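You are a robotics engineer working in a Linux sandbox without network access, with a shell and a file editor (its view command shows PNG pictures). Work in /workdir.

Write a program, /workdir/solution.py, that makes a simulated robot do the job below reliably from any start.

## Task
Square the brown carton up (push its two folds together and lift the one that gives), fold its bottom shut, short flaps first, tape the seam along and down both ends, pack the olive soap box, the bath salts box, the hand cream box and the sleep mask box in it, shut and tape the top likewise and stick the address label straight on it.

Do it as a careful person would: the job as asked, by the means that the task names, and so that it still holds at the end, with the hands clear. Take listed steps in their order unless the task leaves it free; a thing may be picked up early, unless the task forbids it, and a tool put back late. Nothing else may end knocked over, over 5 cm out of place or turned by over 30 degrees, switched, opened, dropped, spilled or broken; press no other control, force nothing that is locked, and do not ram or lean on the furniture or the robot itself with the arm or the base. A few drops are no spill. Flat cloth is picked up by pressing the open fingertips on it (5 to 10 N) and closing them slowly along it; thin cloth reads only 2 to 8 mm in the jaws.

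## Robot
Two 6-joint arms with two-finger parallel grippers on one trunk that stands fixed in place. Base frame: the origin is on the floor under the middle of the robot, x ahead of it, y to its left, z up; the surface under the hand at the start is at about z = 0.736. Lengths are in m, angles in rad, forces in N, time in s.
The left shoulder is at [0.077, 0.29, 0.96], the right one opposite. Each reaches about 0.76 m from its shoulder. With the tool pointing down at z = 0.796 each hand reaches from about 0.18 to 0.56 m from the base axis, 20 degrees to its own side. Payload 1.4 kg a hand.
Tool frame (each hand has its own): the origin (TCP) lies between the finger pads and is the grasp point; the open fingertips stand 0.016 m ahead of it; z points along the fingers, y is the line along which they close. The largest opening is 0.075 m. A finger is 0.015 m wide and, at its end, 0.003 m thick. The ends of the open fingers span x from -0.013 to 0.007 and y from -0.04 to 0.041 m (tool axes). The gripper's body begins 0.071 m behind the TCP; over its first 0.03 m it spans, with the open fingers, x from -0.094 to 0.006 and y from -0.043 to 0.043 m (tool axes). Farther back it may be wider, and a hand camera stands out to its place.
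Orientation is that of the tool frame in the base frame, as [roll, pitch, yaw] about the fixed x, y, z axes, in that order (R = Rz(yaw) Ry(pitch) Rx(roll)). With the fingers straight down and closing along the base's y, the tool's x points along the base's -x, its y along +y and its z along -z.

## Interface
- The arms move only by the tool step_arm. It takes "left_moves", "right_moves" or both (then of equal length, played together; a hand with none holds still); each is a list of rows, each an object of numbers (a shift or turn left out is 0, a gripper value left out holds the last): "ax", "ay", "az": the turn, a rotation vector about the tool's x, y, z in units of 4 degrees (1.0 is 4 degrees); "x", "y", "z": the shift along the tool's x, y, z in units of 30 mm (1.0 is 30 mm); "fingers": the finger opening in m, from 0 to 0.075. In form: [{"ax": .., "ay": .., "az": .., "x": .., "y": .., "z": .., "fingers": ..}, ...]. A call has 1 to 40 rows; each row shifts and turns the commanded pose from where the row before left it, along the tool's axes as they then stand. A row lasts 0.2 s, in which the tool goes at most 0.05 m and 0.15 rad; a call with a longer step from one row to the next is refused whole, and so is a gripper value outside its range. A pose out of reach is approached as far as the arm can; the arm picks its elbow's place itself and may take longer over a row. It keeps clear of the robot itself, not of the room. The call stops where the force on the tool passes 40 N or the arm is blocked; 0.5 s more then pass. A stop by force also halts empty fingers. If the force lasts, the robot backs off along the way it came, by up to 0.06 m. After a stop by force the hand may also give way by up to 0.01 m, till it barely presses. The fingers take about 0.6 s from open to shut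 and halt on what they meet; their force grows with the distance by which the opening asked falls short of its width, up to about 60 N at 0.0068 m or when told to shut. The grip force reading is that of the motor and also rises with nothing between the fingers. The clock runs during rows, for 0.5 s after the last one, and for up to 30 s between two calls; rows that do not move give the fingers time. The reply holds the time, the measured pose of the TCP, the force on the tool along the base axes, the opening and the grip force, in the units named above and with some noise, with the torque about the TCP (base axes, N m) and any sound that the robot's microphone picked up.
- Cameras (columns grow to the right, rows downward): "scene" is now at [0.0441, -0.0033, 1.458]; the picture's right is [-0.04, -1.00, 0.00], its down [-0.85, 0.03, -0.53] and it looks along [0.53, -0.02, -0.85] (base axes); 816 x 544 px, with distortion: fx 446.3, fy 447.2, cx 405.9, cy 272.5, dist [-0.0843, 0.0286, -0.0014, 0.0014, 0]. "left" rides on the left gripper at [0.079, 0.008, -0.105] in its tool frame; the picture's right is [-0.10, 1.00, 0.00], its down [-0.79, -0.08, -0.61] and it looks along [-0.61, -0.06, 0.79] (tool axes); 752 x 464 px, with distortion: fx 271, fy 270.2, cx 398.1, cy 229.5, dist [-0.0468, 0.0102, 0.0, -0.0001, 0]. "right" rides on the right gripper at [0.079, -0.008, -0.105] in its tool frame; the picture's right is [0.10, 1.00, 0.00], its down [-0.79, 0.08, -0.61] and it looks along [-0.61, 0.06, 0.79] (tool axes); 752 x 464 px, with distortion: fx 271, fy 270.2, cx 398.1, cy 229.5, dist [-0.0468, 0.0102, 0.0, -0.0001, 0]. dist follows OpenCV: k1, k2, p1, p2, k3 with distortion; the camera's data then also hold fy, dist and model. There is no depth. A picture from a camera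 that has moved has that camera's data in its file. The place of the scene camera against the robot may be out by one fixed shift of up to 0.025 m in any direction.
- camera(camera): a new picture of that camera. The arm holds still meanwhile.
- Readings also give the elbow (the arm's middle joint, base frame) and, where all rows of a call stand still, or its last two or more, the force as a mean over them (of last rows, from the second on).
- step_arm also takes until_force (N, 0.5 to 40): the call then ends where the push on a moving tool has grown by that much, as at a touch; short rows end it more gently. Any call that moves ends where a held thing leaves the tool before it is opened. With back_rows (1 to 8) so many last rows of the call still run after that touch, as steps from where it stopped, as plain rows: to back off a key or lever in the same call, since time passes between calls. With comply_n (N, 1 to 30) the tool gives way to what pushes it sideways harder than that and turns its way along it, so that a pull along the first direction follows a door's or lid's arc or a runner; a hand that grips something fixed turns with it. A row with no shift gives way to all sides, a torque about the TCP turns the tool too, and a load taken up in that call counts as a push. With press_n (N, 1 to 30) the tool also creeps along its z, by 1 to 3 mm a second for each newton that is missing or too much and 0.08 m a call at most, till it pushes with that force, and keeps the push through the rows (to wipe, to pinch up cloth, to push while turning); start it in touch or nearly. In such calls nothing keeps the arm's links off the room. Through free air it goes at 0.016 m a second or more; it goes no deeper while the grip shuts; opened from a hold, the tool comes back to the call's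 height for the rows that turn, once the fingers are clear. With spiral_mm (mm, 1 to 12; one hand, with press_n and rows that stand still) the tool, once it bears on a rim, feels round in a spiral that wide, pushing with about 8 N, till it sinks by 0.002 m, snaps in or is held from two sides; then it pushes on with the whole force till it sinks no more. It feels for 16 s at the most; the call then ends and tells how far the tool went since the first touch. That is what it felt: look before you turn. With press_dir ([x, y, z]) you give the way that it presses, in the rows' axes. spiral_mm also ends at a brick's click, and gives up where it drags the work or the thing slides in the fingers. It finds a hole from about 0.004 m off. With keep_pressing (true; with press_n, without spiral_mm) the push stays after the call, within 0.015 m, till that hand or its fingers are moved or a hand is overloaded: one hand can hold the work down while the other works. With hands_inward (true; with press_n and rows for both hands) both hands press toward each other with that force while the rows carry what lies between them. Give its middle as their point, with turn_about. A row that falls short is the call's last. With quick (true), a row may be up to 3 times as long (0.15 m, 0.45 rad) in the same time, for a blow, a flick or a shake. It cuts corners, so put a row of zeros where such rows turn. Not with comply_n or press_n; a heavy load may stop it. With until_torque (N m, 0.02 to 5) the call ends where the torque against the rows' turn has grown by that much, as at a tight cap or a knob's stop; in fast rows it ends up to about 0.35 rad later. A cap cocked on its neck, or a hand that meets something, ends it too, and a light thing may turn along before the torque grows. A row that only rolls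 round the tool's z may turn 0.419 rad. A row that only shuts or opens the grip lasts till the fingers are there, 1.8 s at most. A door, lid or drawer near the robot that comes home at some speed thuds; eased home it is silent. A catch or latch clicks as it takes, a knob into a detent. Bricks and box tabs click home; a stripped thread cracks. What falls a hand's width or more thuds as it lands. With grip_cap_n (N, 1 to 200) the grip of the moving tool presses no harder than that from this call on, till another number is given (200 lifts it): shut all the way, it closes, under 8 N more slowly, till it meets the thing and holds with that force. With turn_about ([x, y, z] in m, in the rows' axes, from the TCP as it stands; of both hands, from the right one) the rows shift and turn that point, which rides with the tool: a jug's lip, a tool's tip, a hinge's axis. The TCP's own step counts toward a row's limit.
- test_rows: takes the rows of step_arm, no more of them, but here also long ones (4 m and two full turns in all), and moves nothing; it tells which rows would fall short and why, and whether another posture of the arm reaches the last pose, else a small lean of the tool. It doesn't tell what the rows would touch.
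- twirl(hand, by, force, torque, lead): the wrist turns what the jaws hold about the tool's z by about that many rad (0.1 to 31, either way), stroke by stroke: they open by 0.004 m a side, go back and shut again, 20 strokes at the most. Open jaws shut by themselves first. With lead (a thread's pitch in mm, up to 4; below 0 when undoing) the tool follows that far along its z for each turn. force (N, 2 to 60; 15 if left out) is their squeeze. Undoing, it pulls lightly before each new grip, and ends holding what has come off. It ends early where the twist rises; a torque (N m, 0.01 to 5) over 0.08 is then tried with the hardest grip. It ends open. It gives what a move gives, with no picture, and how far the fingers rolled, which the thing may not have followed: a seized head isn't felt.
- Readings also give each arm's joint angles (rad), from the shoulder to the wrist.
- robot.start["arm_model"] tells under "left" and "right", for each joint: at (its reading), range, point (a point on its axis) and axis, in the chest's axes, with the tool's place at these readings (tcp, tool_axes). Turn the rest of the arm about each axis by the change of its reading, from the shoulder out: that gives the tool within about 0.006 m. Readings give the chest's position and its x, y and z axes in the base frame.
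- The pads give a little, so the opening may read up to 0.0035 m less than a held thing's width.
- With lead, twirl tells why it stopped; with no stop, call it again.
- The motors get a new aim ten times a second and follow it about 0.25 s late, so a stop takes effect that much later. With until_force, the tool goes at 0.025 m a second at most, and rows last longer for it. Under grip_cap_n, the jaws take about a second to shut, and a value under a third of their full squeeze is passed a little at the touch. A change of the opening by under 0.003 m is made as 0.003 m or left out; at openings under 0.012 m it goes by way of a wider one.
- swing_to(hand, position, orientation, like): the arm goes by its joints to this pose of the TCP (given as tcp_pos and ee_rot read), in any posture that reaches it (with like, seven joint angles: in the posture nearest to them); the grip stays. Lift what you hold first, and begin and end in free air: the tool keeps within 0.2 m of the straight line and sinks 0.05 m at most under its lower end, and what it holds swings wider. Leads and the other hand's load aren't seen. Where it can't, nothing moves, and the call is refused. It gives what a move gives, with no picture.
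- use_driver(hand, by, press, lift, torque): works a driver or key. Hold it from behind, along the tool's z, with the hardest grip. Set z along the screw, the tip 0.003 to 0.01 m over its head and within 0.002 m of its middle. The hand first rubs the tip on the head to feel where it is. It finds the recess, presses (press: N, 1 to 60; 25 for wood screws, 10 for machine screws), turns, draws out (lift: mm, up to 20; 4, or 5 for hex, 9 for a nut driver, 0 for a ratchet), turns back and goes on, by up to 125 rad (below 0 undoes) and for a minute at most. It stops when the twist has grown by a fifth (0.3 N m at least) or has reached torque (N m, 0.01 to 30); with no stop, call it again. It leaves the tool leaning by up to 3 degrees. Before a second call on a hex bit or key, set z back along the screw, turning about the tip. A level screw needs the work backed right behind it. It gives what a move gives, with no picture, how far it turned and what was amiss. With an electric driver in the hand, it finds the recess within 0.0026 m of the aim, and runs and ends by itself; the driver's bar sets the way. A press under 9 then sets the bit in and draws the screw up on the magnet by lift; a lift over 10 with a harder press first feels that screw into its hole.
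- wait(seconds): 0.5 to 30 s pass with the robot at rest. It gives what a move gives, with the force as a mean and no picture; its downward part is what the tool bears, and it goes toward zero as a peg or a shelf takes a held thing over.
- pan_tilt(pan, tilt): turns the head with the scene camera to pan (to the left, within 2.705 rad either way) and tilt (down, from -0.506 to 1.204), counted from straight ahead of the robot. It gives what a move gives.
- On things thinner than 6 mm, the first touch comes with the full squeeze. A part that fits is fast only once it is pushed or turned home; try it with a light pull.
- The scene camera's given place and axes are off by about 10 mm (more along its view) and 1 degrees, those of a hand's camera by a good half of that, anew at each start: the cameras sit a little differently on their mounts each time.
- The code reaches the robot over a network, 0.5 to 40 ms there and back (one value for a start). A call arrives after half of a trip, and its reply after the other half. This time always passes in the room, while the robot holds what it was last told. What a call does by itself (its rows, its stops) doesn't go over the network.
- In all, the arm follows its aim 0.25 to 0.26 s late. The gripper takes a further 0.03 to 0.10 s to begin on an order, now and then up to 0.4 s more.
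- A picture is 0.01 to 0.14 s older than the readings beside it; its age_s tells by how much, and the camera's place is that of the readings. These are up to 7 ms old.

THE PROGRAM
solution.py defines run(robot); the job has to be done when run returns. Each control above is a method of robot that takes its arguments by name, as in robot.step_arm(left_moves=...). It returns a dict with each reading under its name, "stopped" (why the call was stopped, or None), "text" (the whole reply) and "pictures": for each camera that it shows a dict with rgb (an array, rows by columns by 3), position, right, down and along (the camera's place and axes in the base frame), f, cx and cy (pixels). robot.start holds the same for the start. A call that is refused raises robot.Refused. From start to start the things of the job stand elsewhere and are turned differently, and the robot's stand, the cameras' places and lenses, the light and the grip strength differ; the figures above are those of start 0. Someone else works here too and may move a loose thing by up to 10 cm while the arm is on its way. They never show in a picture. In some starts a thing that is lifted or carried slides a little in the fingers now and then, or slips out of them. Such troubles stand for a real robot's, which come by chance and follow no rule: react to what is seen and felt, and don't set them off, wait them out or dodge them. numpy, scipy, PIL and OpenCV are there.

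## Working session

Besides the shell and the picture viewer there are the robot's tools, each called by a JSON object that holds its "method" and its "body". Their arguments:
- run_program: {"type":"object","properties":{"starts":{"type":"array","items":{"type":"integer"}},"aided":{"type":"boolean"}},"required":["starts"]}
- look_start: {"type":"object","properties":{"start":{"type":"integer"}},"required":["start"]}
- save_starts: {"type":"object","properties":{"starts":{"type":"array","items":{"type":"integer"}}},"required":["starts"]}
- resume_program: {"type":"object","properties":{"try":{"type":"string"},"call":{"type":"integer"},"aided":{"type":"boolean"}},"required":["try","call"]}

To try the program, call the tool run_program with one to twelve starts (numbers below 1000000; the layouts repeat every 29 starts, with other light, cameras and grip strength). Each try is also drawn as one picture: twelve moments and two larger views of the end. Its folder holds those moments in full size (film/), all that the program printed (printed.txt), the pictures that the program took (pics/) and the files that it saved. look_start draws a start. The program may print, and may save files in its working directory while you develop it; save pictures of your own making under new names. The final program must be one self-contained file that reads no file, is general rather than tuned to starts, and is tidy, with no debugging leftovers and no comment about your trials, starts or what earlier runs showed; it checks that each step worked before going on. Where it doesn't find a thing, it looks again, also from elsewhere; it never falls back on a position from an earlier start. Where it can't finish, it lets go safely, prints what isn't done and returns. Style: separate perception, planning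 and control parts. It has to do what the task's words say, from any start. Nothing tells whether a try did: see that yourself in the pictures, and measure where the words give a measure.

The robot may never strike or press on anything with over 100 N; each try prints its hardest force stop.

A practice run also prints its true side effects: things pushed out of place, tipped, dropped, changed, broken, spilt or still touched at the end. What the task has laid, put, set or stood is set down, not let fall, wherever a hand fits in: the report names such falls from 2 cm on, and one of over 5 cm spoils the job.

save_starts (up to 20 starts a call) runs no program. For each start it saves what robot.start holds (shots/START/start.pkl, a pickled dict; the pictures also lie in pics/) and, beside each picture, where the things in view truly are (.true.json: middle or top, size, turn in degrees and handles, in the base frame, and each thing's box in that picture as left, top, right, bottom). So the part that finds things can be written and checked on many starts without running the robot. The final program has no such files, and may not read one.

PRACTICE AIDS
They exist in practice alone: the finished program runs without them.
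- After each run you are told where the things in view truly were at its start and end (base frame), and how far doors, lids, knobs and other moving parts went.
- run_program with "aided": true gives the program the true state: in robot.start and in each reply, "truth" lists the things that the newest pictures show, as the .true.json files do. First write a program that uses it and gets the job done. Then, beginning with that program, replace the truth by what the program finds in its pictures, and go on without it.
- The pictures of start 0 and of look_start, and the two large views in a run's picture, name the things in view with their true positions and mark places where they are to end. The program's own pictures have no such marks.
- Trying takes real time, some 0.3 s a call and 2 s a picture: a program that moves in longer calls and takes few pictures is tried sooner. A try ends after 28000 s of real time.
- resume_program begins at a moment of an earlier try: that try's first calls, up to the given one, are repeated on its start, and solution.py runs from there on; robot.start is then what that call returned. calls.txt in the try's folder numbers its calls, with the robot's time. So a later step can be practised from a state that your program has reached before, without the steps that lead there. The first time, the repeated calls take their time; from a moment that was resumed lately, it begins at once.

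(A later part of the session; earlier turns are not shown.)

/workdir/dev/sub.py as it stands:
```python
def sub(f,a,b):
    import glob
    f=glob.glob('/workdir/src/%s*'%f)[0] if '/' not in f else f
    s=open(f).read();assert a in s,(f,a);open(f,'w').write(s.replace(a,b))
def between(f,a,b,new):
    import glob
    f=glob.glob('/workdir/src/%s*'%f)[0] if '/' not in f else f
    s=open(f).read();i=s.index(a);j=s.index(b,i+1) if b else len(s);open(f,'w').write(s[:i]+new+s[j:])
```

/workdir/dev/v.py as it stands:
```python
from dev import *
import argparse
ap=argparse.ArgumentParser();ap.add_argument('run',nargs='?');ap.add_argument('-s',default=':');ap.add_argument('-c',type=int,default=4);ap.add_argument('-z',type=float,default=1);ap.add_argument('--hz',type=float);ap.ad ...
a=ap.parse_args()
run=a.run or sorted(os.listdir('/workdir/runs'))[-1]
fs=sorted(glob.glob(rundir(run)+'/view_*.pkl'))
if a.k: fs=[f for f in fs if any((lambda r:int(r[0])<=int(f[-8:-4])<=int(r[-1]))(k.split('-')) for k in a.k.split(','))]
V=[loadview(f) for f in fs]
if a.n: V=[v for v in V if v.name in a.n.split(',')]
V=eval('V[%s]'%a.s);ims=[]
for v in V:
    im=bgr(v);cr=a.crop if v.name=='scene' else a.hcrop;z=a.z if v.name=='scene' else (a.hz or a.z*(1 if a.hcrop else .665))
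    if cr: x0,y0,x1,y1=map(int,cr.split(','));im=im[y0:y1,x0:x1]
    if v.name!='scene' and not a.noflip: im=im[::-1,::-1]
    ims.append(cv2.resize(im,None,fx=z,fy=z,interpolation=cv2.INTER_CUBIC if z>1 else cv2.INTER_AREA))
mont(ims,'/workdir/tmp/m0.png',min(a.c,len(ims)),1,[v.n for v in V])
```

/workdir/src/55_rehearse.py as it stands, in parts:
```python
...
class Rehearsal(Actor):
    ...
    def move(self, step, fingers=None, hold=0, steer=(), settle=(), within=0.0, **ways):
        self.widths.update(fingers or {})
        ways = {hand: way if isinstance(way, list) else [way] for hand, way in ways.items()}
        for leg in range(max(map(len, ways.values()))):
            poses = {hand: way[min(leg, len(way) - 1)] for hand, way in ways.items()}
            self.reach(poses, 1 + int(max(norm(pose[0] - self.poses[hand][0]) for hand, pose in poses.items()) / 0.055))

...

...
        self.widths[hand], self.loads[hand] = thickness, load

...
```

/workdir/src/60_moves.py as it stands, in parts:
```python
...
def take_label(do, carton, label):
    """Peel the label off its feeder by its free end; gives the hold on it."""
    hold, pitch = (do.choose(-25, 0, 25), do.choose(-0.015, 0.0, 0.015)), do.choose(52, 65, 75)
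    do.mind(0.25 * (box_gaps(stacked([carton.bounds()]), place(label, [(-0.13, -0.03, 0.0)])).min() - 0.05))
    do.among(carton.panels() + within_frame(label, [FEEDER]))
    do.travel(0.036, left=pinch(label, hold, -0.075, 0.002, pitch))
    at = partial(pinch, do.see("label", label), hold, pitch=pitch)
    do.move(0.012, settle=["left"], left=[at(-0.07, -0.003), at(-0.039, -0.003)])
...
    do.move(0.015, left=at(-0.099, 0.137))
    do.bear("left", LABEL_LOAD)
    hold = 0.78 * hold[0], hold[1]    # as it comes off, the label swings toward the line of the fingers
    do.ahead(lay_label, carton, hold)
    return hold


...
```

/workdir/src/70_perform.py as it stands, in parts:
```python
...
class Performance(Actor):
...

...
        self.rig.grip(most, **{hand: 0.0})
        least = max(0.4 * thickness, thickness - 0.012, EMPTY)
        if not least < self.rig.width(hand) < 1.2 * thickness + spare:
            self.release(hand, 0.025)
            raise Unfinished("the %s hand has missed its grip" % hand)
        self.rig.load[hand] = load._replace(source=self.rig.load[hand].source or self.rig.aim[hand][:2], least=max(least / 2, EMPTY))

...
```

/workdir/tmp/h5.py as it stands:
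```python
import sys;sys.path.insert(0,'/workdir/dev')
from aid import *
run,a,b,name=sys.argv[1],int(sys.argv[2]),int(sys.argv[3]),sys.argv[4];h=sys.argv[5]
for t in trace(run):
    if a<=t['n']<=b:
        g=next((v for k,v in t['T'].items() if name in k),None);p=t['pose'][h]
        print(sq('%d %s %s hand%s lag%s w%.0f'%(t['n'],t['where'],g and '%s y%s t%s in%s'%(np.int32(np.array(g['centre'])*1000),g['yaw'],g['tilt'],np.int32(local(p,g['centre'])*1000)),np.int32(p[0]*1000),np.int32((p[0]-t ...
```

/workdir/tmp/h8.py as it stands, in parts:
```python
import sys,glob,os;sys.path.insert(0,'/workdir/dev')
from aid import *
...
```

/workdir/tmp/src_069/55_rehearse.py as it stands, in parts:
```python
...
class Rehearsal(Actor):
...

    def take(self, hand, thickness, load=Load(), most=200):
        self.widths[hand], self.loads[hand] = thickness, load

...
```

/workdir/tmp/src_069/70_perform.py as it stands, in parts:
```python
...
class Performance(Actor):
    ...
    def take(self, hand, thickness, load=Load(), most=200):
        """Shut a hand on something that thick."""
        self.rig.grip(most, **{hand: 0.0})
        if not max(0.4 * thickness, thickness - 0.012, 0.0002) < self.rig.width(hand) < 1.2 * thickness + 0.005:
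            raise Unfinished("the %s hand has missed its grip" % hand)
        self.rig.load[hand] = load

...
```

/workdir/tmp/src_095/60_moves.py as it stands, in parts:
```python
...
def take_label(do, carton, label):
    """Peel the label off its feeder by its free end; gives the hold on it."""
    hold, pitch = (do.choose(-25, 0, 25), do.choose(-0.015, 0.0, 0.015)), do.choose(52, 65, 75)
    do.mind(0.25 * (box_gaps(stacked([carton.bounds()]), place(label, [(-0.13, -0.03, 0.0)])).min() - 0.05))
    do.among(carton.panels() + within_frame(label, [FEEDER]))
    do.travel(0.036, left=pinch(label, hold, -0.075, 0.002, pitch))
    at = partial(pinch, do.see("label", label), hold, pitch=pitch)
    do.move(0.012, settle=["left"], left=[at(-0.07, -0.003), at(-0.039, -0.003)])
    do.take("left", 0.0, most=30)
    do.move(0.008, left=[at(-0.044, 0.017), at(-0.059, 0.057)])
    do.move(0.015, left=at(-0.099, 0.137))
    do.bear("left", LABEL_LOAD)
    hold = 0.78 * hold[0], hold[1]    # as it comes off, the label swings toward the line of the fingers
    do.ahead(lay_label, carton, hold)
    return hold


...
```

```bash
cd /workdir && sed -n 366,545p src/60_moves.py; grep -n "GUN" src/05_things.py; python3 tmp/h5.py 120_start1014 247 256 gun right
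```

```text
    carton = do.see("carton", carton)
    for angle, force in ((30, 0), (50, 3), (70, 4), (90, 6), (90, 6), (65, 0), (40, 0), (15, 0)):
        do.move(0.01, **tips(angle, force))
    return carton.folded(SIDES, 43)


# ---- Taping

def gun_load(grip, point=None):
    return load_of(grip, GUN_BALLS, GUN_WEIGHT, GUN_CENTRE, point)


def take_gun(do, gun, grip, around=(), most=200):
    do.among(within_frame(gun, GUN_BOXES) + list(around))
    do.travel(0.06, right=above(compose(gun, grip), 0.07))
    gun = do.see("gun", gun)
    do.among(within_frame(gun, GUN_BOXES) + list(around))
    do.move(0.015, settle=["right"], right=[above(compose(gun, grip), height) for height in (0.06, 0.0)])
    do.take("right", 2 * HANDLE[1][1], gun_load(grip), most)
    do.among(around)
    return gun


def lay_gun(do, gun, grip, around=()):
    do.move(0.012, right=[compose(gun, grip), pushing(compose(gun, grip), -2 * UP)])
    do.release("right", 0.035)
    do.among(within_frame(gun, GUN_BOXES) + list(around))
    do.move(0.025, right=above(compose(gun, grip), 0.07))


def carrying_grip(do, gun, yaw):
    """The right hand's pose on the gun as it lies. At a yaw of 0 its camera is over the handle, at 180 over the roll."""
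    grip = vec(do.choose(-0.09, -0.07, -0.06), HANDLE[0][0][1], -0.003), tool(yaw, do.choose(-30, 0, 30) if yaw else do.choose(-5, 5, 45))
    return grip if gun[1][2, 2] > 0 else compose(ABOUT_HANDLE, grip)


def gun_spot(do, gun, side):
    """A free place for the gun to lie on one of its sides."""
    pose = vec(do.choose(0.3, 0.46, 0.62), do.choose(-0.68, -0.52, -0.25), gun[0][2]), rot_z(rad(do.choose(-140, 45, 110))) @ side
    do.fit_in(pose, GUN_BALLS, GUN_FEET)
    return pose


def move_gun(do, gun, yaw, goal):
    """Lay the gun in another pose near by."""
    grip = carrying_grip(do, gun, yaw)
    gun, lift = take_gun(do, gun, grip), do.choose(0.01, 0.015, 0.1)
    do.move(0.012, right=[above(compose(blend(gun, goal, t), grip), lift) for t in (0.0, 0.5, 1.0)])
    lay_gun(do, goal, grip)
    return goal


def shift_gun(do, gun, yaw, following):
    """Lay the gun where a manoeuvre can follow."""
    goal = move_gun(do, gun, yaw, gun_spot(do, gun, rot_z(-heading(gun[1][:, 0])) @ gun[1]))
    do.ahead(following, goal)
    return goal


def draw_gun(do, gun, yaw):
    """Slide the gun by its roll to where it can be taken."""
    shift = vec(do.choose(-0.2, -0.08, 0.1), do.choose(-0.12, 0.08, 0.2), 0.0)
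    way = [shifted(gun, t * shift) for t in (0.0, 0.3, 0.65, 1.0)]
    rolls = [(place(pose, ROLL), rot_z(heading(gun[1][:, 0]))) for pose in way]
    do.fit_in(way[-1], GUN_BALLS, GUN_FEET)
    slide(do, (rolls[0], GUN_BOXES[1][1]), rolls[1:], {"right": (-0.25, 0.0)}, partial(do.see, "gun", gun), 9)
    do.ahead(take_gun, way[-1], carrying_grip(do, gun, yaw))
    return way[-1]


def right_gun(do, gun, yaw):
    """Turn the gun over from its hub onto its plate.

    Its nose stays on the table while it swivels in a light grip into line with the fingers, and again after the wrist has rolled it."""
    pitch, point, nose = do.choose(25, 40, 55), HANDLE[0][0] - 0.015 * X, vec(0.15, 0.0, -0.025)
    first, last = ((point, tool(0, do.choose(0, 25, 45), roll)) for roll in (yaw, yaw + 180))
    in_line, goal = (point, tool(0, 90, yaw + 180)), gun_spot(do, gun, np.eye(3))

    def swivelling(gun, lying, raised):
        return [compose(gun, swung(blend(lying, raised, t), nose, t * rad(pitch) * Y)) for t in np.linspace(0.2, 1, 5)]

    gun = take_gun(do, gun, compose(ABOUT_HANDLE, first), most=10)
    rising, sinking = swivelling(compose(gun, ABOUT_HANDLE), first, compose(ABOUT_HANDLE, in_line)), swivelling(goal, last, in_line)[::-1]
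    do.bear("right", Load(weight=GUN_WEIGHT / 2))
    do.move(0.012, right=rising)
    do.take("right", 2 * HANDLE[1][1], gun_load(in_line))
    do.move(0.012, right=above(rising[-1], 0.06))
    do.travel(right=above(sinking[0], 0.06))
    do.move(0.012, right=sinking[0])
    do.take("right", 2 * HANDLE[1][1], Load(weight=GUN_WEIGHT / 2), 10)
    do.move(0.012, right=sinking[1:])
    lay_gun(do, goal, last)
    return goal


def taping_grip(do):
    """The right hand's pose on the gun for taping; the wrist reaches it only if the gun lies well turned to the left."""
    return vec(-0.06, HANDLE[0][0][1], -0.003), tool(180, do.choose(-15, 0, 8))


def lift_gun(do, gun, around=()):
    """Take the gun up for taping; gives where it lay, and the grip."""
    grip = taping_grip(do)
    gun = take_gun(do, gun, grip, around)
    do.move(0.025, right=[above(compose(gun, grip), height) for height in (0.002, 0.08)])
    return gun, grip


def tape(do, carton, gun):
    gun, grip = lift_gun(do, gun, carton.panels())
    carton, grip = run_tape(do, carton, grip)
    do.bear("right", gun_load(grip))
    do.travel(right=above(compose(gun, grip), 0.05))
    lay_gun(do, gun, grip, carton.panels())
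    return carton


def run_tape(do, carton, grip):
    """Press the long flaps shut and tape up the right end, along the seam and down the left end, where the blade cuts."""
    wall, top, felt = END + 0.0125, TOP + 0.0125, 0.0

    def roller(x, z, elevation, force=(0.0, 0.0, 0.0)):
        pose = holding((x + felt, 0.0, z), rot_y(rad(elevation)) @ rot_x(SQUARE), ROLLER)
        return pushing(compose(compose(carton.pose, pose), grip), carton.pose[1] @ force)

    def roll(*where, **left):
        do.move(0.008, steer=["right"], right=roller(*where), **left)

    rising, falling = do.choose(100, 108, 114), do.choose(34, 40, 43)
    do.among(carton.panels())
    do.bear("right", gun_load(grip, ROLLER))
    do.travel(right=roller(wall + 0.035, 0.01, rising))
    grip = do.see("gun_grip", grip)
    do.bear("right", gun_load(grip, ROLLER))

    press = partial(touching, carton.pose, R=slanting(carton.pose, 44))
    do.travel(OPEN, left=press((-0.075, 0.0, TOP + 0.08)))
    between = FLAP * np.sin(do.see("carton", carton).flaps[UPPER, list(SIDES)]) @ (0.5, -0.5)
    do.among(carton.panels(but=ENDS + SIDES))
    do.move(0.012, left=press((-0.075, 0.0, TOP)) if carton.shut(UPPER) else
            [press((-0.075, between, TOP + 0.07)), press((-0.075, between, TOP + 0.04), force=(0, 0, -5))])
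    do.move(0.012, {"left": 0.035}, within=0.02, left=press((-0.075, 0.0, TOP), force=(0, 0, -12)))
    carton = do.see("carton", carton.folded(ENDS + SIDES, 90))
    do.among(carton.panels())

    do.move(0.015, settle=["right"], right=roller(wall + 0.012, -0.003, rising))
    roll(wall, -0.003, rising, -5 * X, left=press((-0.075, 0.0, TOP), force=(3, 0, -12)))
    roll(wall, 0.022, rising, -5 * X)
    felt = np.clip(do.see("lags", {"right": np.zeros(3)})["right"] @ carton.pose[1][:, 0] + 0.001, -0.015, 0.015)
    roll(wall, 0.042, rising, -4 * X)
    roll(wall, top + 0.004, 104, left=press((-0.075, 0.0, TOP), force=(0, 0, -12)))
    for x in (0.1, 0.097):
        roll(x, top + 0.004, 100)
    roll(0.097, top, 98, -7 * UP)
    roll(0.06, top, 90, -7 * UP)

    do.move(0.025, left=press((-0.115, 0.0, TOP + 0.05)))
    R = carton.pose[1] @ tool(do.choose(-90, -35, 20), do.choose(20, 50, 62), do.choose(-100, -25, 50))
    steady = partial(touching, carton.pose, (do.choose(-0.09, -0.06, 0.05), do.choose(0.05, 0.06, 0.066), TOP), R)
    do.travel(0.0, left=above(backed(steady(), 0.03), 0.01))
    for x in (0.02, -0.03, -0.07):
        roll(x, top, 80 + 200 * x, -7 * UP)
    do.move(0.012, left=[steady(), steady((0, 0, -12))])
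    roll(-0.102, top, 62, -6 * UP)
    roll(-0.104, top + 0.002, 62)
    roll(-wall - 0.006, top + 0.002, 55)
    roll(-wall - 0.006, 0.04, falling)
    for z, elevation in ((0.04, falling), (0.018, falling), (-0.003, falling), (-0.003, 52), (-0.003, 58)):
        roll(-wall, z, elevation, 4.5 * X, left=steady((-3, 0, -12)))
    roll(-wall - 0.03, -0.003, 56, left=steady((0, 0, -10)))
    do.move(0.02, left=[steady(), above(backed(steady(), 0.03), 0.01)])
    do.rest("left")
    return carton, grip


# ---- Turning the carton over, and moving it

LAYING = vec(0.0, -0.012, -0.012), (0.15, 0.165, 0.135, 0.096)       # where the carton is pinched, and how high that point goes
RIGHTING = vec(0.0, -0.007, -0.022), (0.117, 0.13, 0.102, 0.0745)

134:GUN_HEIGHT, GUN_WEIGHT = 0.029, 4.3
135:ROLL, ROLLER, GUN_CENTRE = vec(0.04, 0.01, 0.0), vec(0.141, -0.05, 0.0), vec(0.026, 0.0, -0.01)
137:GUN_BOXES = [HANDLE, ((ROLL, np.eye(3)), vec(0.048, 0.048, 0.029)), ((vec(0.115, -0.035, 0.0), rot_z(-0.5)), vec(0.042, 0.018, 0.029))]
138:GUN_ROOM = (vec(0.0, -0.02, 0.0), np.eye(3)), vec(0.16, 0.085, GUN_HEIGHT)
139:GUN_BALLS = np.array([(x, -0.018, 0.0, 0.018) for x in (-0.14, -0.115, -0.09, -0.04)]
142:GUN_FEET = drum(0.03, 0.0, 0.05, 0.0)[::4]
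143:GUN_PARTS = {"handle": corners(HANDLE), "roll": drum(0.04, 0.01, 0.0527, -0.024, 0.024), "hub": drum(0.04, 0.01, 0.036, 0.024),
144:             "plate": np.array([(x, y, -GUN_HEIGHT) for x, y in ((-0.037, -0.033), (0.145, -0.052), (0.072, 0.024), (-0.037, 0.024))]),
247 take_gun:383 [410 -589 771] y23.0 t0 in[68 -15 -1] hand[352 -629 770] lag[0 0 0] w60
248 take_gun:383 [410 -589 771] y23.0 t0 in[68 -16 -1] hand[352 -629 769] lag[0 1 0] w60
249 take_gun:384 [410 -589 772] y23.0 t0 in[67 -18 -2] hand[353 -630 769] lag[0 0 0] w22
250 lift_gun:470 [409 -587 850] y22.0 t0 in[66 -16 0] hand[353 -626 849] lag[0 3 0] w22
251 run_tape:497 [632 -496 796] y121.0 t103 in[115 -267 153] hand[567 -489 1118] lag[-3 -105 54] w0
254 perform:158 [653 -495 792] y113.0 t90 in[111 -304 151] hand[569 -478 1140] lag[0 2 16] w0
255 back_off:824 [653 -495 792] y113.0 t90 in[123 -322 215] hand[530 -489 1180] lag[0 0 -3] w0
256 rest:37 [653 -495 792] y113.0 t90 in[124 -322 215] hand[530 -489 1180] lag[0 0 -2] w0
```

```bash
cd /workdir && cat > tmp/e.py <<'E'
import sys;sys.path.insert(0,'/workdir/dev')
from sub import *
sub('55','def take(self, hand, thickness, load=Load(), most=200):','def take(self, hand, thickness, load=Load(), most=200, spare=0.0):')
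sub('70','''def take(self, hand, thickness, load=Load(), most=200):
        """Shut a hand on something that thick."""''','''def take(self, hand, thickness, load=Load(), most=200, spare=0.005):
        """Shut a hand on something that thick; the opening may be wider by `spare`."""''')
sub('70','1.2 * thickness + 0.005:','1.2 * thickness + spare:')
sub('60','''    do.take("left", 0.0, most=30)
    do.move(0.008, left=[at(-0.044, 0.017), at(-0.059, 0.057)])
''','''    do.take("left", 0.0, most=30, spare=0.014)    # the label may prop the fingers apart until it bends up
    do.move(0.004, left=at(-0.044, 0.017))
    do.move(0.008, left=at(-0.059, 0.057))
''')
E
python3 tmp/e.py; rm -f tmp/m0.png; python3 dev/v.py 120_start1014 -k 258-272 -c 4 | tail -1
```

```text
(no output)
```

View /workdir/tmp/m0.png

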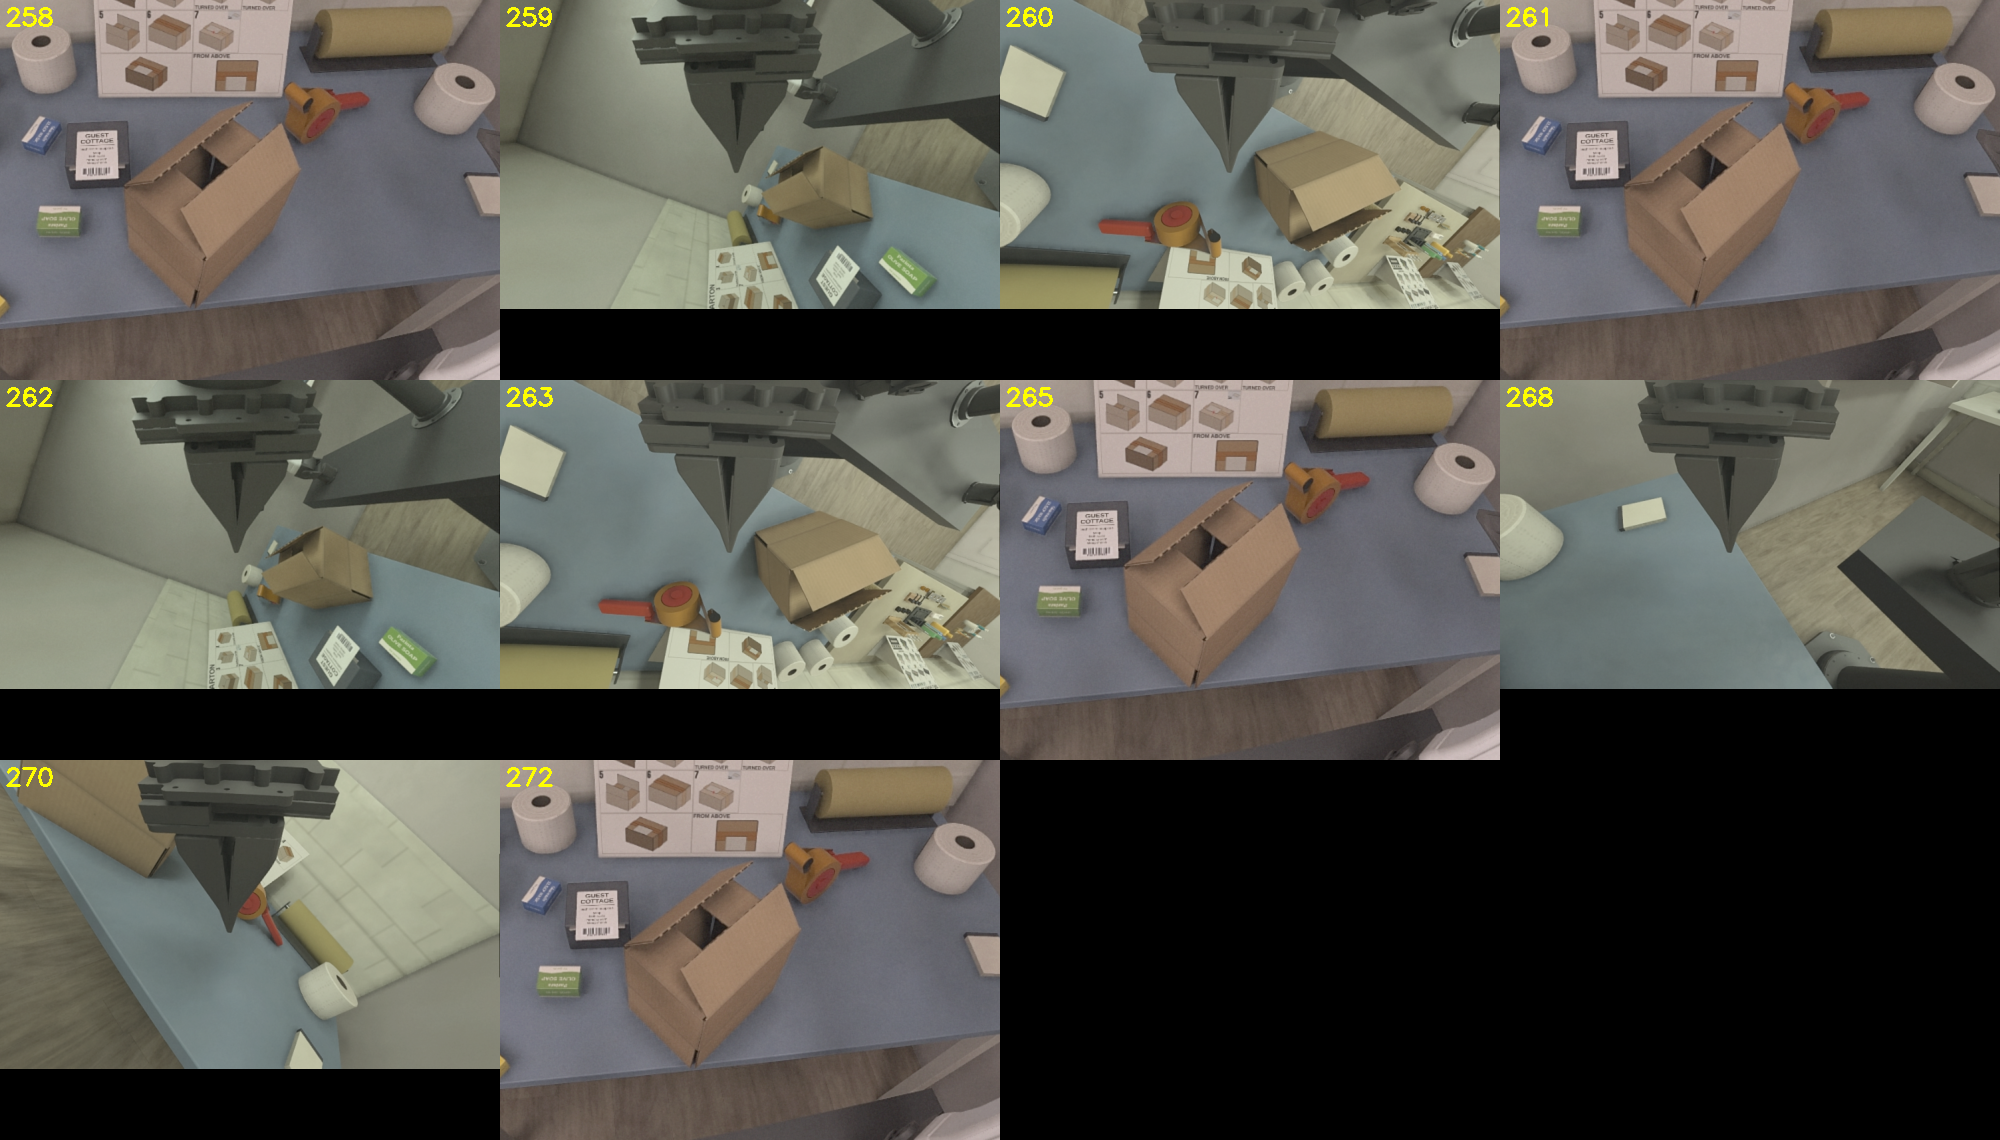

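```bash
cd /workdir && sed -n 1,165p src/35_outlines.py; cat src/45_senses.py; sed -n 130,146p src/05_things.py
```

```text
# ======================================================================================
# Perception: the goods, the tape gun and the label, by their outlines
# ======================================================================================

def covered(view, image, parts):
    """The sum of an image over the outline of some convex parts, given by their corners."""
    outlines = [np.clip(view.project(part), -500, 1500) for part in parts]
    pixels = np.vstack(outlines)
    (x0, y0), (x1, y1) = np.maximum(pixels.min(0), 0).astype(int), np.maximum(pixels.max(0) + 2, 0).astype(int)
    window = image[y0:y1, x0:x1]
    mask = np.zeros(window.shape, np.uint8)
    for outline in outlines if mask.size else ():
        cv2.fillConvexPoly(mask, cv2.convexHull(np.int32(8 * (outline - (x0, y0)) + 0.5)), 1, shift=3)
    return float(np.vdot(window, mask))


def facing(pictures, point, count):
    """The pictures that show a point best: unhidden, from near and from above."""
    def worth(picture):
        view, away = picture.view, picture.view.pose[0] - point
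        shown = sample(picture.open, view.project(point + 0.03 * CORNERS)).mean()
        return (shown * max(unit(away)[2], 0.2)) ** 2 * view.focal[0] / max(norm(away), 0.3)

    return sorted((picture for picture in pictures if worth(picture) > 0), key=worth, reverse=True)[:count]


def fit_outline(shape, sights, starts, spread, prior=0.01):
    """The numbers at which the parts shape(numbers) cover the most evidence, and the mean evidence under them.

    A sight is a picture, its evidence from -1 to 1, and the keys of the parts that this is about."""
    def sums(x, images):
        parts = shape(x)
        return vec(*(covered(picture.view, image, [parts[k] for k in which]) for (picture, _, which), image in zip(sights, images)))

    if not sights:
        return starts[0], -1.0
    evidence, shown = [picture.open * image for picture, image, _ in sights], [picture.open for picture, _, _ in sights]
    areas = sums(starts[0], shown) + 200
    weights = 1 / np.sqrt(areas) / np.sqrt(areas).sum()

    def cover(x):
        return 0.001 / prior * weights @ sums(x, evidence)

    x, _ = max((search(cover, start, spread, np.inf, 15 + 4 * len(start), 1) for start in starts), key=lambda fits: fits[1])
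    return x, weights @ sums(x, evidence) / (weights @ (sums(x, shown) + 50))


def plan_view(pictures, mask, grid):
    """The mean of a mask over the pictures that show each point of a grid."""
    total, count = np.zeros((2,) + grid.shape[:-1], np.float32)
    for picture in pictures:
        pixels = picture.view.project(grid)
        total += sample(mask(picture) * picture.open, pixels)
        count += sample(picture.open, pixels)
    return total / (count + 0.15 * len(pictures))


def peak(grid, scores):
    return grid[np.unravel_index(scores.argmax(), scores.shape)]


def spot_goods(name, pictures, table):
    """The points on the table at which the colour of one of the goods shows most, the best first."""
    grid = plan_grid(0.005, table.height + 0.025)
    votes = plan_view(pictures, lambda picture: picture.print_of(name), grid) * (table.inset(grid) > -0.02) * (norm(grid[..., :2], axis=-1) < 0.88)
    votes = cv2.GaussianBlur(votes, (0, 0), 3) - cv2.GaussianBlur(votes, (0, 0), 12)
    votes -= cv2.dilate(cv2.blur(plan_view(pictures, Picture.red, grid), (3, 3)), np.ones((19, 19)))
    peaks = (votes == cv2.dilate(votes, np.ones((21, 21)))) & (votes > max(0.06, votes.max() / 3))
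    return grid[peaks][np.argsort(-votes[peaks])[:3]]


def goods_sights(name, pictures, point):
    """The evidence for one of the goods near a point: most for its own colour, and some for all that is nothing else."""
    sights = []
    for picture in facing(pictures, point, 6):
        foreign = [picture.print_of(other) for other in GOODS if other != name] + [picture.dark(), picture.board() * (0.5 if name == GOODS[2] else 1)]
        table_top = cv2.morphologyEx(picture.table(), cv2.MORPH_OPEN, np.ones((5, 5)))
        sights.append((picture, np.maximum(0.3 - 0.5 * np.max(foreign, 0) - 1.1 * table_top, 2 * picture.print_of(name) - 1), [0]))
    return sights


def find_goods(name, pictures, table, known=None, tumbled=True):
    """One of the boxes as it lies on the table: pose, with x along its length, and half sizes; or None.

    A box that is `known` has kept its size and, unless it may have `tumbled`, the face that it lies on."""
    half, floor = (known[1], known[0][0][2] - known[1][2]) if known else (USUAL_HALF[name], table.height)
    faces = [0] + [face for face in (1, 2) if tumbled and abs(half[2 - face] - half[2]) > 0.004]

    def box(numbers):
        x, y, yaw, growth, face = numbers
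        size = np.roll(half, int(face)) * (1 + np.clip(growth, -0.13, 0.13))
        return (vec(x, y, floor + size[2]), rot_z(yaw)), vec(max(size[:2]), min(size[:2]), size[2])

    def fit(middle):
        sights, starts = goods_sights(name, pictures, middle), [(*middle[:2], yaw, 0, face) for face in faces for yaw in rad([0, 60, 120])]
        numbers, quality = fit_outline(lambda numbers: [corners(box(numbers))], sights, starts, (0.012, 0.012, 0.5, 0.0 if known else 0.06, 0))
        place_is_taken = bool(known) and table.clearance(box(numbers)[0][0][None])[0] < 0
        return numbers, quality - 0.1 * place_is_taken

    numbers, quality = max(map(fit, spot_goods(name, pictures, table)), key=lambda one: one[1], default=(None, 0.0))
    if quality < 0.23:
        return None
    if known and known[0][1][:, 0] @ rot_z(numbers[2])[:, 0] < 0:
        numbers[2] += np.pi
    return box(numbers)


def fit_gun(pictures, pose, start, spread, prior):
    """The tape gun's pose(numbers) that best fits its red handle and hub, its orange roll and its grey plate, and how well."""
    sights, plate_up = [], pose(start)[1][2, 2] < -0.9
    for picture in facing(pictures, pose(start)[0], 4):
        red, table = picture.red(), picture.table()
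        coloured, hub_shows = np.maximum(red, picture.orange()), local(pose(start), picture.view.pose[0])[2] > 0.04
        sights += [(picture, 1.4 * coloured - 0.6 * table - 0.4, ["handle", "roll beside plate" if plate_up else "roll"]),
                   (picture, 1.7 * red - 0.3 * table - 0.7, ["handle", "hub"] if hub_shows else ["handle"])]
        sights += [(picture, 1 - 2 * np.maximum(red, picture.board()) - 1.3 * table, ["plate"])] if plate_up else []
    x, quality = fit_outline(lambda x: {name: place(pose(x), part) for name, part in GUN_PARTS.items()}, sights, [start], spread, prior)
    return pose(x), quality


def find_gun(pictures, table):
    """The pose of the tape gun as it lies on the table, on its plate or else on its hub; or None."""
    grid = plan_grid(0.005, table.height + 2 * GUN_HEIGHT)
    red, orange = (plan_view(pictures, mask, grid) * (table.inset(grid) > -0.1) for mask in (Picture.red, Picture.orange))
    hub = peak(grid, cv2.GaussianBlur(red, (0, 0), 4) * cv2.GaussianBlur(orange, (0, 0), 9))
    handle = HANDLE[0][0] + np.outer(np.linspace(-0.06, 0.06, 20), X)

    def fit(side, hub_shown):
        def pose(x):
            return holding(vec(x[0], x[1], table.height + GUN_HEIGHT), rot_z(x[2]) @ side, hub_shown)

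        start = max(((*hub[:2], yaw) for yaw in rad(np.arange(0, 360, 4))),
                    key=lambda x: sample(red, (place(pose(x), handle) - grid[0, 0])[:, 1::-1] / 0.005).sum())
        return fit_gun(pictures, pose, start, (0.01, 0.01, 0.1), 0.002)

    gun, quality = max(fit(np.eye(3), ROLL), fit(rot_x(np.pi), ROLL + 0.027 * Y), key=lambda one: one[1])
    return gun if quality > 0.42 else None


def find_gun_grip(pictures, hand, grip):
    """The hand's pose on the gun that it holds, which may have slid and tipped between the fingers; or None."""
    gun, quality = fit_gun(pictures, lambda x: compose(hand, compose((vec(x[0], 0.0, x[1]), rot_y(x[2])), invert(grip))),
                           np.zeros(3), (0.005, 0.003, 0.08), 0.3)
    return compose(invert(gun), hand) if quality > 0.3 else None


def find_rectangle(grid, inside, around, half):
    """The pose in a level grid of the rectangle that best holds one mask and is ringed by another, and how well, up to 2."""
    pitch = grid[1, 0, 0] - grid[0, 0, 0]
    steps = np.arange(-int(norm(half) / pitch) - 6, int(norm(half) / pitch) + 7) * pitch
    offsets = np.stack(np.meshgrid(steps, steps, [0.0], indexing="ij"), -1)[:, :, 0]
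    fits = []
    for yaw in rad(np.arange(-90, 90, 3)):
        beyond = (np.abs(offsets @ rot_z(yaw)) - half)[..., :2].max(-1)
        scores = sum(cv2.filter2D(np.float32(mask), -1, np.float32(kernel / kernel.sum()))
                     for mask, kernel in ((inside, beyond < 0), (around, (beyond > 0) & (beyond < 0.022))))
        fits.append(((peak(grid, scores), rot_z(yaw)), scores.max()))
    return max(fits, key=lambda one: one[1])


def fit_label(pictures, guess, spread=(0.008, 0.008, 0.0005, 0.08)):
    """The label's pose near a guess, with the spread of its x, y, z and turn; or None."""
    def pose(x):


# ======================================================================================
# Perception: looking at the work
# ======================================================================================

CAMERAS = ("scene",) + HANDS


def near(seen, expected, name):
    """A pose that was seen, unless the thing has been moved."""
    if np.max(np.divide(apart(found(seen, name), expected), (0.035, 0.3))) > 1:
        raise Unfinished("the %s is not where it was" % name)
    return seen


def doubts_at_rest(carton):
    rigid = carton.shut(LOWER) or carton.flaps[UPPER, LEFT] > 0.9
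    untouched = carton.shut(LOWER) & (carton.flaps[UPPER] == 0)
    return doubts(height=0.0002 if untouched.all() else 0.001, angle=1.2 if rigid else 6,
                  flaps=8 * ~untouched if carton.stands() and not carton.shut(UPPER) else 2)


class Senses:
    """Takes pictures and finds in them how a thing differs from what is expected of it."""

    def __init__(self, rig):
        self.rig, self.table, self.usual, self.gun_home = rig, None, {}, None

    def picture(self, view):
        return Picture(view, self.table.bare, self.usual.get(view.name))

    def pictures(self, *cameras):
        cameras = cameras or [camera for camera in CAMERAS if camera == "scene" or not len(self.rig.load[camera].balls)]
        return [self.picture(self.rig.look(camera)) for camera in cameras]

    def sights(self, pictures):
        return [CartonSight(picture, self.table) for picture in pictures]

    def lags(self, expected):
        """Where the hands are, less where they were aimed."""
        return {hand: self.rig.lag(hand) for hand in expected}

    def carton(self, expected):
        """The carton on the table."""
        sights = self.sights(self.pictures())
        carton = fit_carton(sights, expected, doubts_at_rest(expected))
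        near(carton.wall(NEAR) if agreement(sights, carton) > 0.45 else None, expected.wall(NEAR), "carton")
        return carton

    def hanging(self, expected):
        """The carton as it hangs by its left flap."""
        sights = self.sights(self.pictures("scene", "left"))
        carton = fit_carton(sights, expected, doubts(0.006, 0.006, 6, 6, 10, (1, 1, 1, 6)), lambda carton: carton.flap(LEFT))
        return found(carton if agreement(sights, carton) > 0.5 else None, "carton in the hand")

    def gun(self, expected):
        """The tape gun, about to be taken; where it lies the first time is its home."""
        gun = near(find_gun(self.pictures("scene", "right"), self.table), expected, "tape gun")
        self.gun_home = self.gun_home or gun
        return gun

    def gun_grip(self, expected):
        return found(find_gun_grip(self.pictures(*CAMERAS), self.rig.pose("right"), expected), "tape gun in the hand")

    def box(self, expected, name, half, hand, may_be_hidden=False):
        box = find_goods(name, self.pictures("scene", hand), self.table, (expected, half), False)
        return expected if may_be_hidden and not box else near(found(box, name)[0], expected, name)

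    def label(self, expected):
        return near(fit_label(self.pictures("scene", "left"), expected), expected, "label")

    def held_label(self, expected):
        return fit_label(self.pictures("scene"), expected, (0.004, 0.004, 0.004, 0.1)) or expected

    def calibrate(self, views, flat):
        """Find the robot's errors from views of the flat carton, and give that's true pose."""
        own = [[view for view in views if view.name == hand] for hand in HANDS]
        tips = [(mine[0], pixels) for mine, pixels in zip(own, map(find_fingertips, own)) if pixels is not None]
        for reaches in ((50, 50, 35, 20, 10, 5, 3, 3), (10, 5, 3, 3)):
            sightings = [pair for pair in ((view, sight_flat_carton(view, flat, reaches)) for view in views) if pair[1]]
            for camera, least in zip(CAMERAS, (1, 4, 4)):
                if sum(view.name == camera for view, _ in sightings) < least:
                    raise Unfinished("the %s camera does not see the flat carton" % camera)
            flat, misfit = calibrate(self.rig, flat, sightings, tips)
            for view in views:
                self.rig.correct(view)
        self.rig.aim = {hand: self.rig.pose(hand) for hand in HANDS}
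        if misfit > 6:
            raise Unfinished("the views of the flat carton do not agree")
        return flat
    return np.array([(x + radius * np.cos(a), y + radius * np.sin(a), z) for z in heights for a in angles])


# The tape gun: x from its handle to its roller, z along the roll's axis and up when it lies on its plate.
GUN_HEIGHT, GUN_WEIGHT = 0.029, 4.3
ROLL, ROLLER, GUN_CENTRE = vec(0.04, 0.01, 0.0), vec(0.141, -0.05, 0.0), vec(0.026, 0.0, -0.01)
HANDLE = (vec(-0.09, -0.018, 0.0), np.eye(3)), vec(0.063, 0.011, 0.015)
GUN_BOXES = [HANDLE, ((ROLL, np.eye(3)), vec(0.048, 0.048, 0.029)), ((vec(0.115, -0.035, 0.0), rot_z(-0.5)), vec(0.042, 0.018, 0.029))]
GUN_ROOM = (vec(0.0, -0.02, 0.0), np.eye(3)), vec(0.16, 0.085, GUN_HEIGHT)
GUN_BALLS = np.array([(x, -0.018, 0.0, 0.018) for x in (-0.14, -0.115, -0.09, -0.04)]
                     + [(0.04 + 0.028 * np.cos(a), 0.01 + 0.028 * np.sin(a), 0.0, 0.029) for a in np.arange(6) * np.pi / 3]
                     + [(x, y, z, 0.015) for x, y in ((0.141, -0.05), (0.11, -0.033)) for z in (-0.014, 0.014)])
GUN_FEET = drum(0.03, 0.0, 0.05, 0.0)[::4]
GUN_PARTS = {"handle": corners(HANDLE), "roll": drum(0.04, 0.01, 0.0527, -0.024, 0.024), "hub": drum(0.04, 0.01, 0.036, 0.024),
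             "plate": np.array([(x, y, -GUN_HEIGHT) for x, y in ((-0.037, -0.033), (0.145, -0.052), (0.072, 0.024), (-0.037, 0.024))]),
             "roll beside plate": drum(0.04, 0.01, 0.0527, -0.024)[1:8]}
ABOUT_HANDLE = 2 * HANDLE[0][0] * Y, rot_x(np.pi)      # the half turn that leaves the handle where it is
```

```bash
cd /workdir && sed -n 1,75p src/60_moves.py; cat tmp/g3.py; grep -n "def tool" -A8 src/00_base.py; grep -n "def touching" -A12 src/*.py; grep -n "def holding" -A5 src/*.py
```

```text
# ======================================================================================
# Planning: the manoeuvres
# ======================================================================================
# In this part the angles of hands, flaps and the gun are in degrees, and forces in N.

FLAT_BALLS = filling(FLAT_HALF + 0.002, 0.025)
CARTON_BALLS, HANGING_BALLS = filling((0.122, 0.092, 0.0), 0.03), filling((0.15, 0.085, LONG_HINGE + FLAP), 0.03)
SKEWED_BALLS = filling((0.158, 0.092, 0.0), 0.03)
FEET = CORNERS[::2] * (0.1, 0.07, 0.0)


def slanting(frame, along, across=0.0, roll=0.0):
    """The tool rotation that points down, leaning toward a frame's x and y; unrolled, it closes along that y."""
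    return frame[1] @ rot_x(rad(across)) @ tool(0, along, roll)


def touching(frame, point, R, force=(0.0, 0.0, 0.0), at=TIP):
    """The tool pose that brings the fingertips to a point of a frame, and pushes with a force in its axes."""
    return pushing(holding(place(frame, point), R, at), frame[1] @ force)


def spot(do, height, *yaws):
    """A level pose between the arms, for the carton."""
    return vec(do.choose(0.3, 0.42, 0.62), do.choose(-0.32, -0.16, 0.0), height), rot_z(rad(do.choose(*yaws)))


def load_of(grip, balls, weight, centre=(0.0, 0.0, 0.0), point=None):
    """The load of a hand whose pose is `grip` in the frame of the thing that it holds."""
    return Load(np.column_stack([local(grip, balls[:, :3]), balls[:, 3]]), weight, local(grip, centre), TIP if point is None else local(grip, point))


def slide(do, box, way, points, look, force=4):
    """Slide a box through some poses under closed fingertips, which press on these points of its top, given as shares of its size."""
    pose, points = box[0], {hand: vec(*point, 1.0) * box[1] for hand, point in points.items()}
    R = {hand: tool(do.choose(-110, -15 - 45 * SIDE[hand], 80), do.choose(0, 20, 42), do.choose(-90, 0, 90)) for hand in points}

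    def tips(pose, lift, force, before=None):
        do.among([(pose, box[1])])
        drag = {hand: 0.4 * level(place(pose, points[hand]) - place(before, points[hand]) + 1e-6) if before else 0 * UP for hand in points}
        return {hand: pushing(touching(pose, points[hand] + lift * UP, R[hand]), force * (drag[hand] - UP)) for hand in points}

    do.mind(*(0.05 * (R[hand][2, 0] + 0.4 * abs(R[hand][2, 1]) + 0.25) for hand in points))   # the tips' camera side is slippery
    do.travel(0.0, **tips(pose, 0.025, 0))
    look()
    for share in (0, 1):
        do.move(0.012, **tips(pose, 0, share * force))
    for before, pose in zip([pose] + way, way):
        do.move(0.012, **tips(before, 0, force, blend(before, pose, -0.1)))
        do.move(0.012, **tips(pose, 0, force, before))
    for lift in (0, 0.03):
        do.move(0.012, **tips(pose, lift, 0))


def slide_carton(do, carton, box, way):
    points = {hand: (-SIDE[hand] * do.choose(0.2, 0.65, 0.85), do.choose(-0.7, 0.0, 0.7)) for hand in HANDS}
    slide(do, box, way, points, partial(do.see, "carton", carton))


# ---- Squaring the carton up

def shift_flat(do, carton, following):
    """Slide the flat carton to where a manoeuvre can follow."""
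    flat = flat_of(carton)
    goal = spot(do, flat[0][2], -120, -90, -60)
    bulge = vec(do.choose(-0.1, 0.0, 0.1), do.choose(-0.1, 0.0, 0.1), 0.0)
    way = [shifted(blend(flat, goal, t)[:2], 4 * t * (1 - t) * bulge) for t in np.linspace(0, 1, 6)[1:]]
    for pose in way:
        do.fit_in(pose, FLAT_BALLS, FEET * 0.6)
    slide_carton(do, carton, (flat, FLAT_HALF * (1, 1, 1.6)), way)
    do.ahead(following, carton.moved(flat, goal))
    return carton.moved(flat, goal)


"dropped guns: right it, lay ready, return (dry)"
import sys;sys.path.insert(0,'/workdir/dev')
from bx import *
import dry
RUNS=['096_start%d'%s for s in(87,69,70,73,80,81,82,83,84,85,86,88)]
def one(k):
    run=RUNS[k%12];L=[l for l in open(rundir(run)+'/log.txt') if ' tape (' in l][0];J=from_run(run,'c'+L.split()[1][1:]);J.rest();rng=np.random.default_rng(k)
    while 1:
        g=vec(rng.uniform(.36,.62),rng.uniform(-.7,-.35),J.gun[0][2]),rot_z(rng.uniform(-np.pi,np.pi))@rot_x(np.pi*(k%3<2))
        if k==0: g=vec(.5,-.504,J.gun[0][2]),rot_z(rad(98))@rot_x(np.pi);break
        if J.table.inset(place(g,GUN_FEET)).min()>0 and J.space('gun').clearance(place(g,GUN_BALLS[:,:3]),GUN_BALLS[:,3],True)>0: break
    J.gun=g;LOG.clear();DONE.clear();t=time.process_time();end='ok'
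    def ready():
        if J.gun[1][2,2]<0: J.work_on_gun(right_gun)
        if J.ease_of_taking(J.gun)<TIGHT/2: J.lay_gun_ready()
        if J.ease_of_taking(J.gun)<-TIGHT: raise Unfinished('not ready')
    for step in(ready,J.return_gun):
        for J.attempt in range(1,4):
            try: step();break
            except Unfinished as e: LOG.append(str(e))
        else: end='FAIL';break
    print(k,xy(g),int(g[1][2,2]),end,' '.join(DONE),'cpu %.0f'%(time.process_time()-t),''.join('\n    '+l for l in LOG[:4]),flush=True)
pmap(one,eval(sys.argv[1]))
311:def tool(yaw=0.0, pitch=0.0, roll=0.0):
312-    """Tool rotation from degrees: pitch 0 points down and 90 level, toward the heading yaw."""
313-    return rot_z(rad(yaw)) @ rot_y(-rad(pitch)) @ DOWN @ rot_z(rad(roll))
314-
315-
316-def holding(point, R, at=TIP):
317-    """The tool pose with rotation R that brings its own point `at` to a point."""
318-    return np.asarray(point, float) - R @ at, R
319-
src/60_moves.py:19:def touching(frame, point, R, force=(0.0, 0.0, 0.0), at=TIP):
src/60_moves.py-20-    """The tool pose that brings the fingertips to a point of a frame, and pushes with a force in its axes."""
src/60_moves.py-21-    return pushing(holding(place(frame, point), R, at), frame[1] @ force)
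src/60_moves.py-22-
src/60_moves.py-23-
src/60_moves.py-24-def spot(do, height, *yaws):
src/60_moves.py-25-    """A level pose between the arms, for the carton."""
src/60_moves.py-26-    return vec(do.choose(0.3, 0.42, 0.62), do.choose(-0.32, -0.16, 0.0), height), rot_z(rad(do.choose(*yaws)))
src/60_moves.py-27-
src/60_moves.py-28-
src/60_moves.py-29-def load_of(grip, balls, weight, centre=(0.0, 0.0, 0.0), point=None):
src/60_moves.py-30-    """The load of a hand whose pose is `grip` in the frame of the thing that it holds."""
src/60_moves.py-31-    return Load(np.column_stack([local(grip, balls[:, :3]), balls[:, 3]]), weight, local(grip, centre), TIP if point is None else local(grip, point))
src/00_base.py:316:def holding(point, R, at=TIP):
src/00_base.py-317-    """The tool pose with rotation R that brings its own point `at` to a point."""
src/00_base.py-318-    return np.asarray(point, float) - R @ at, R
src/00_base.py-319-
src/00_base.py-320-
src/00_base.py-321-class Unfinished(Exception):
```

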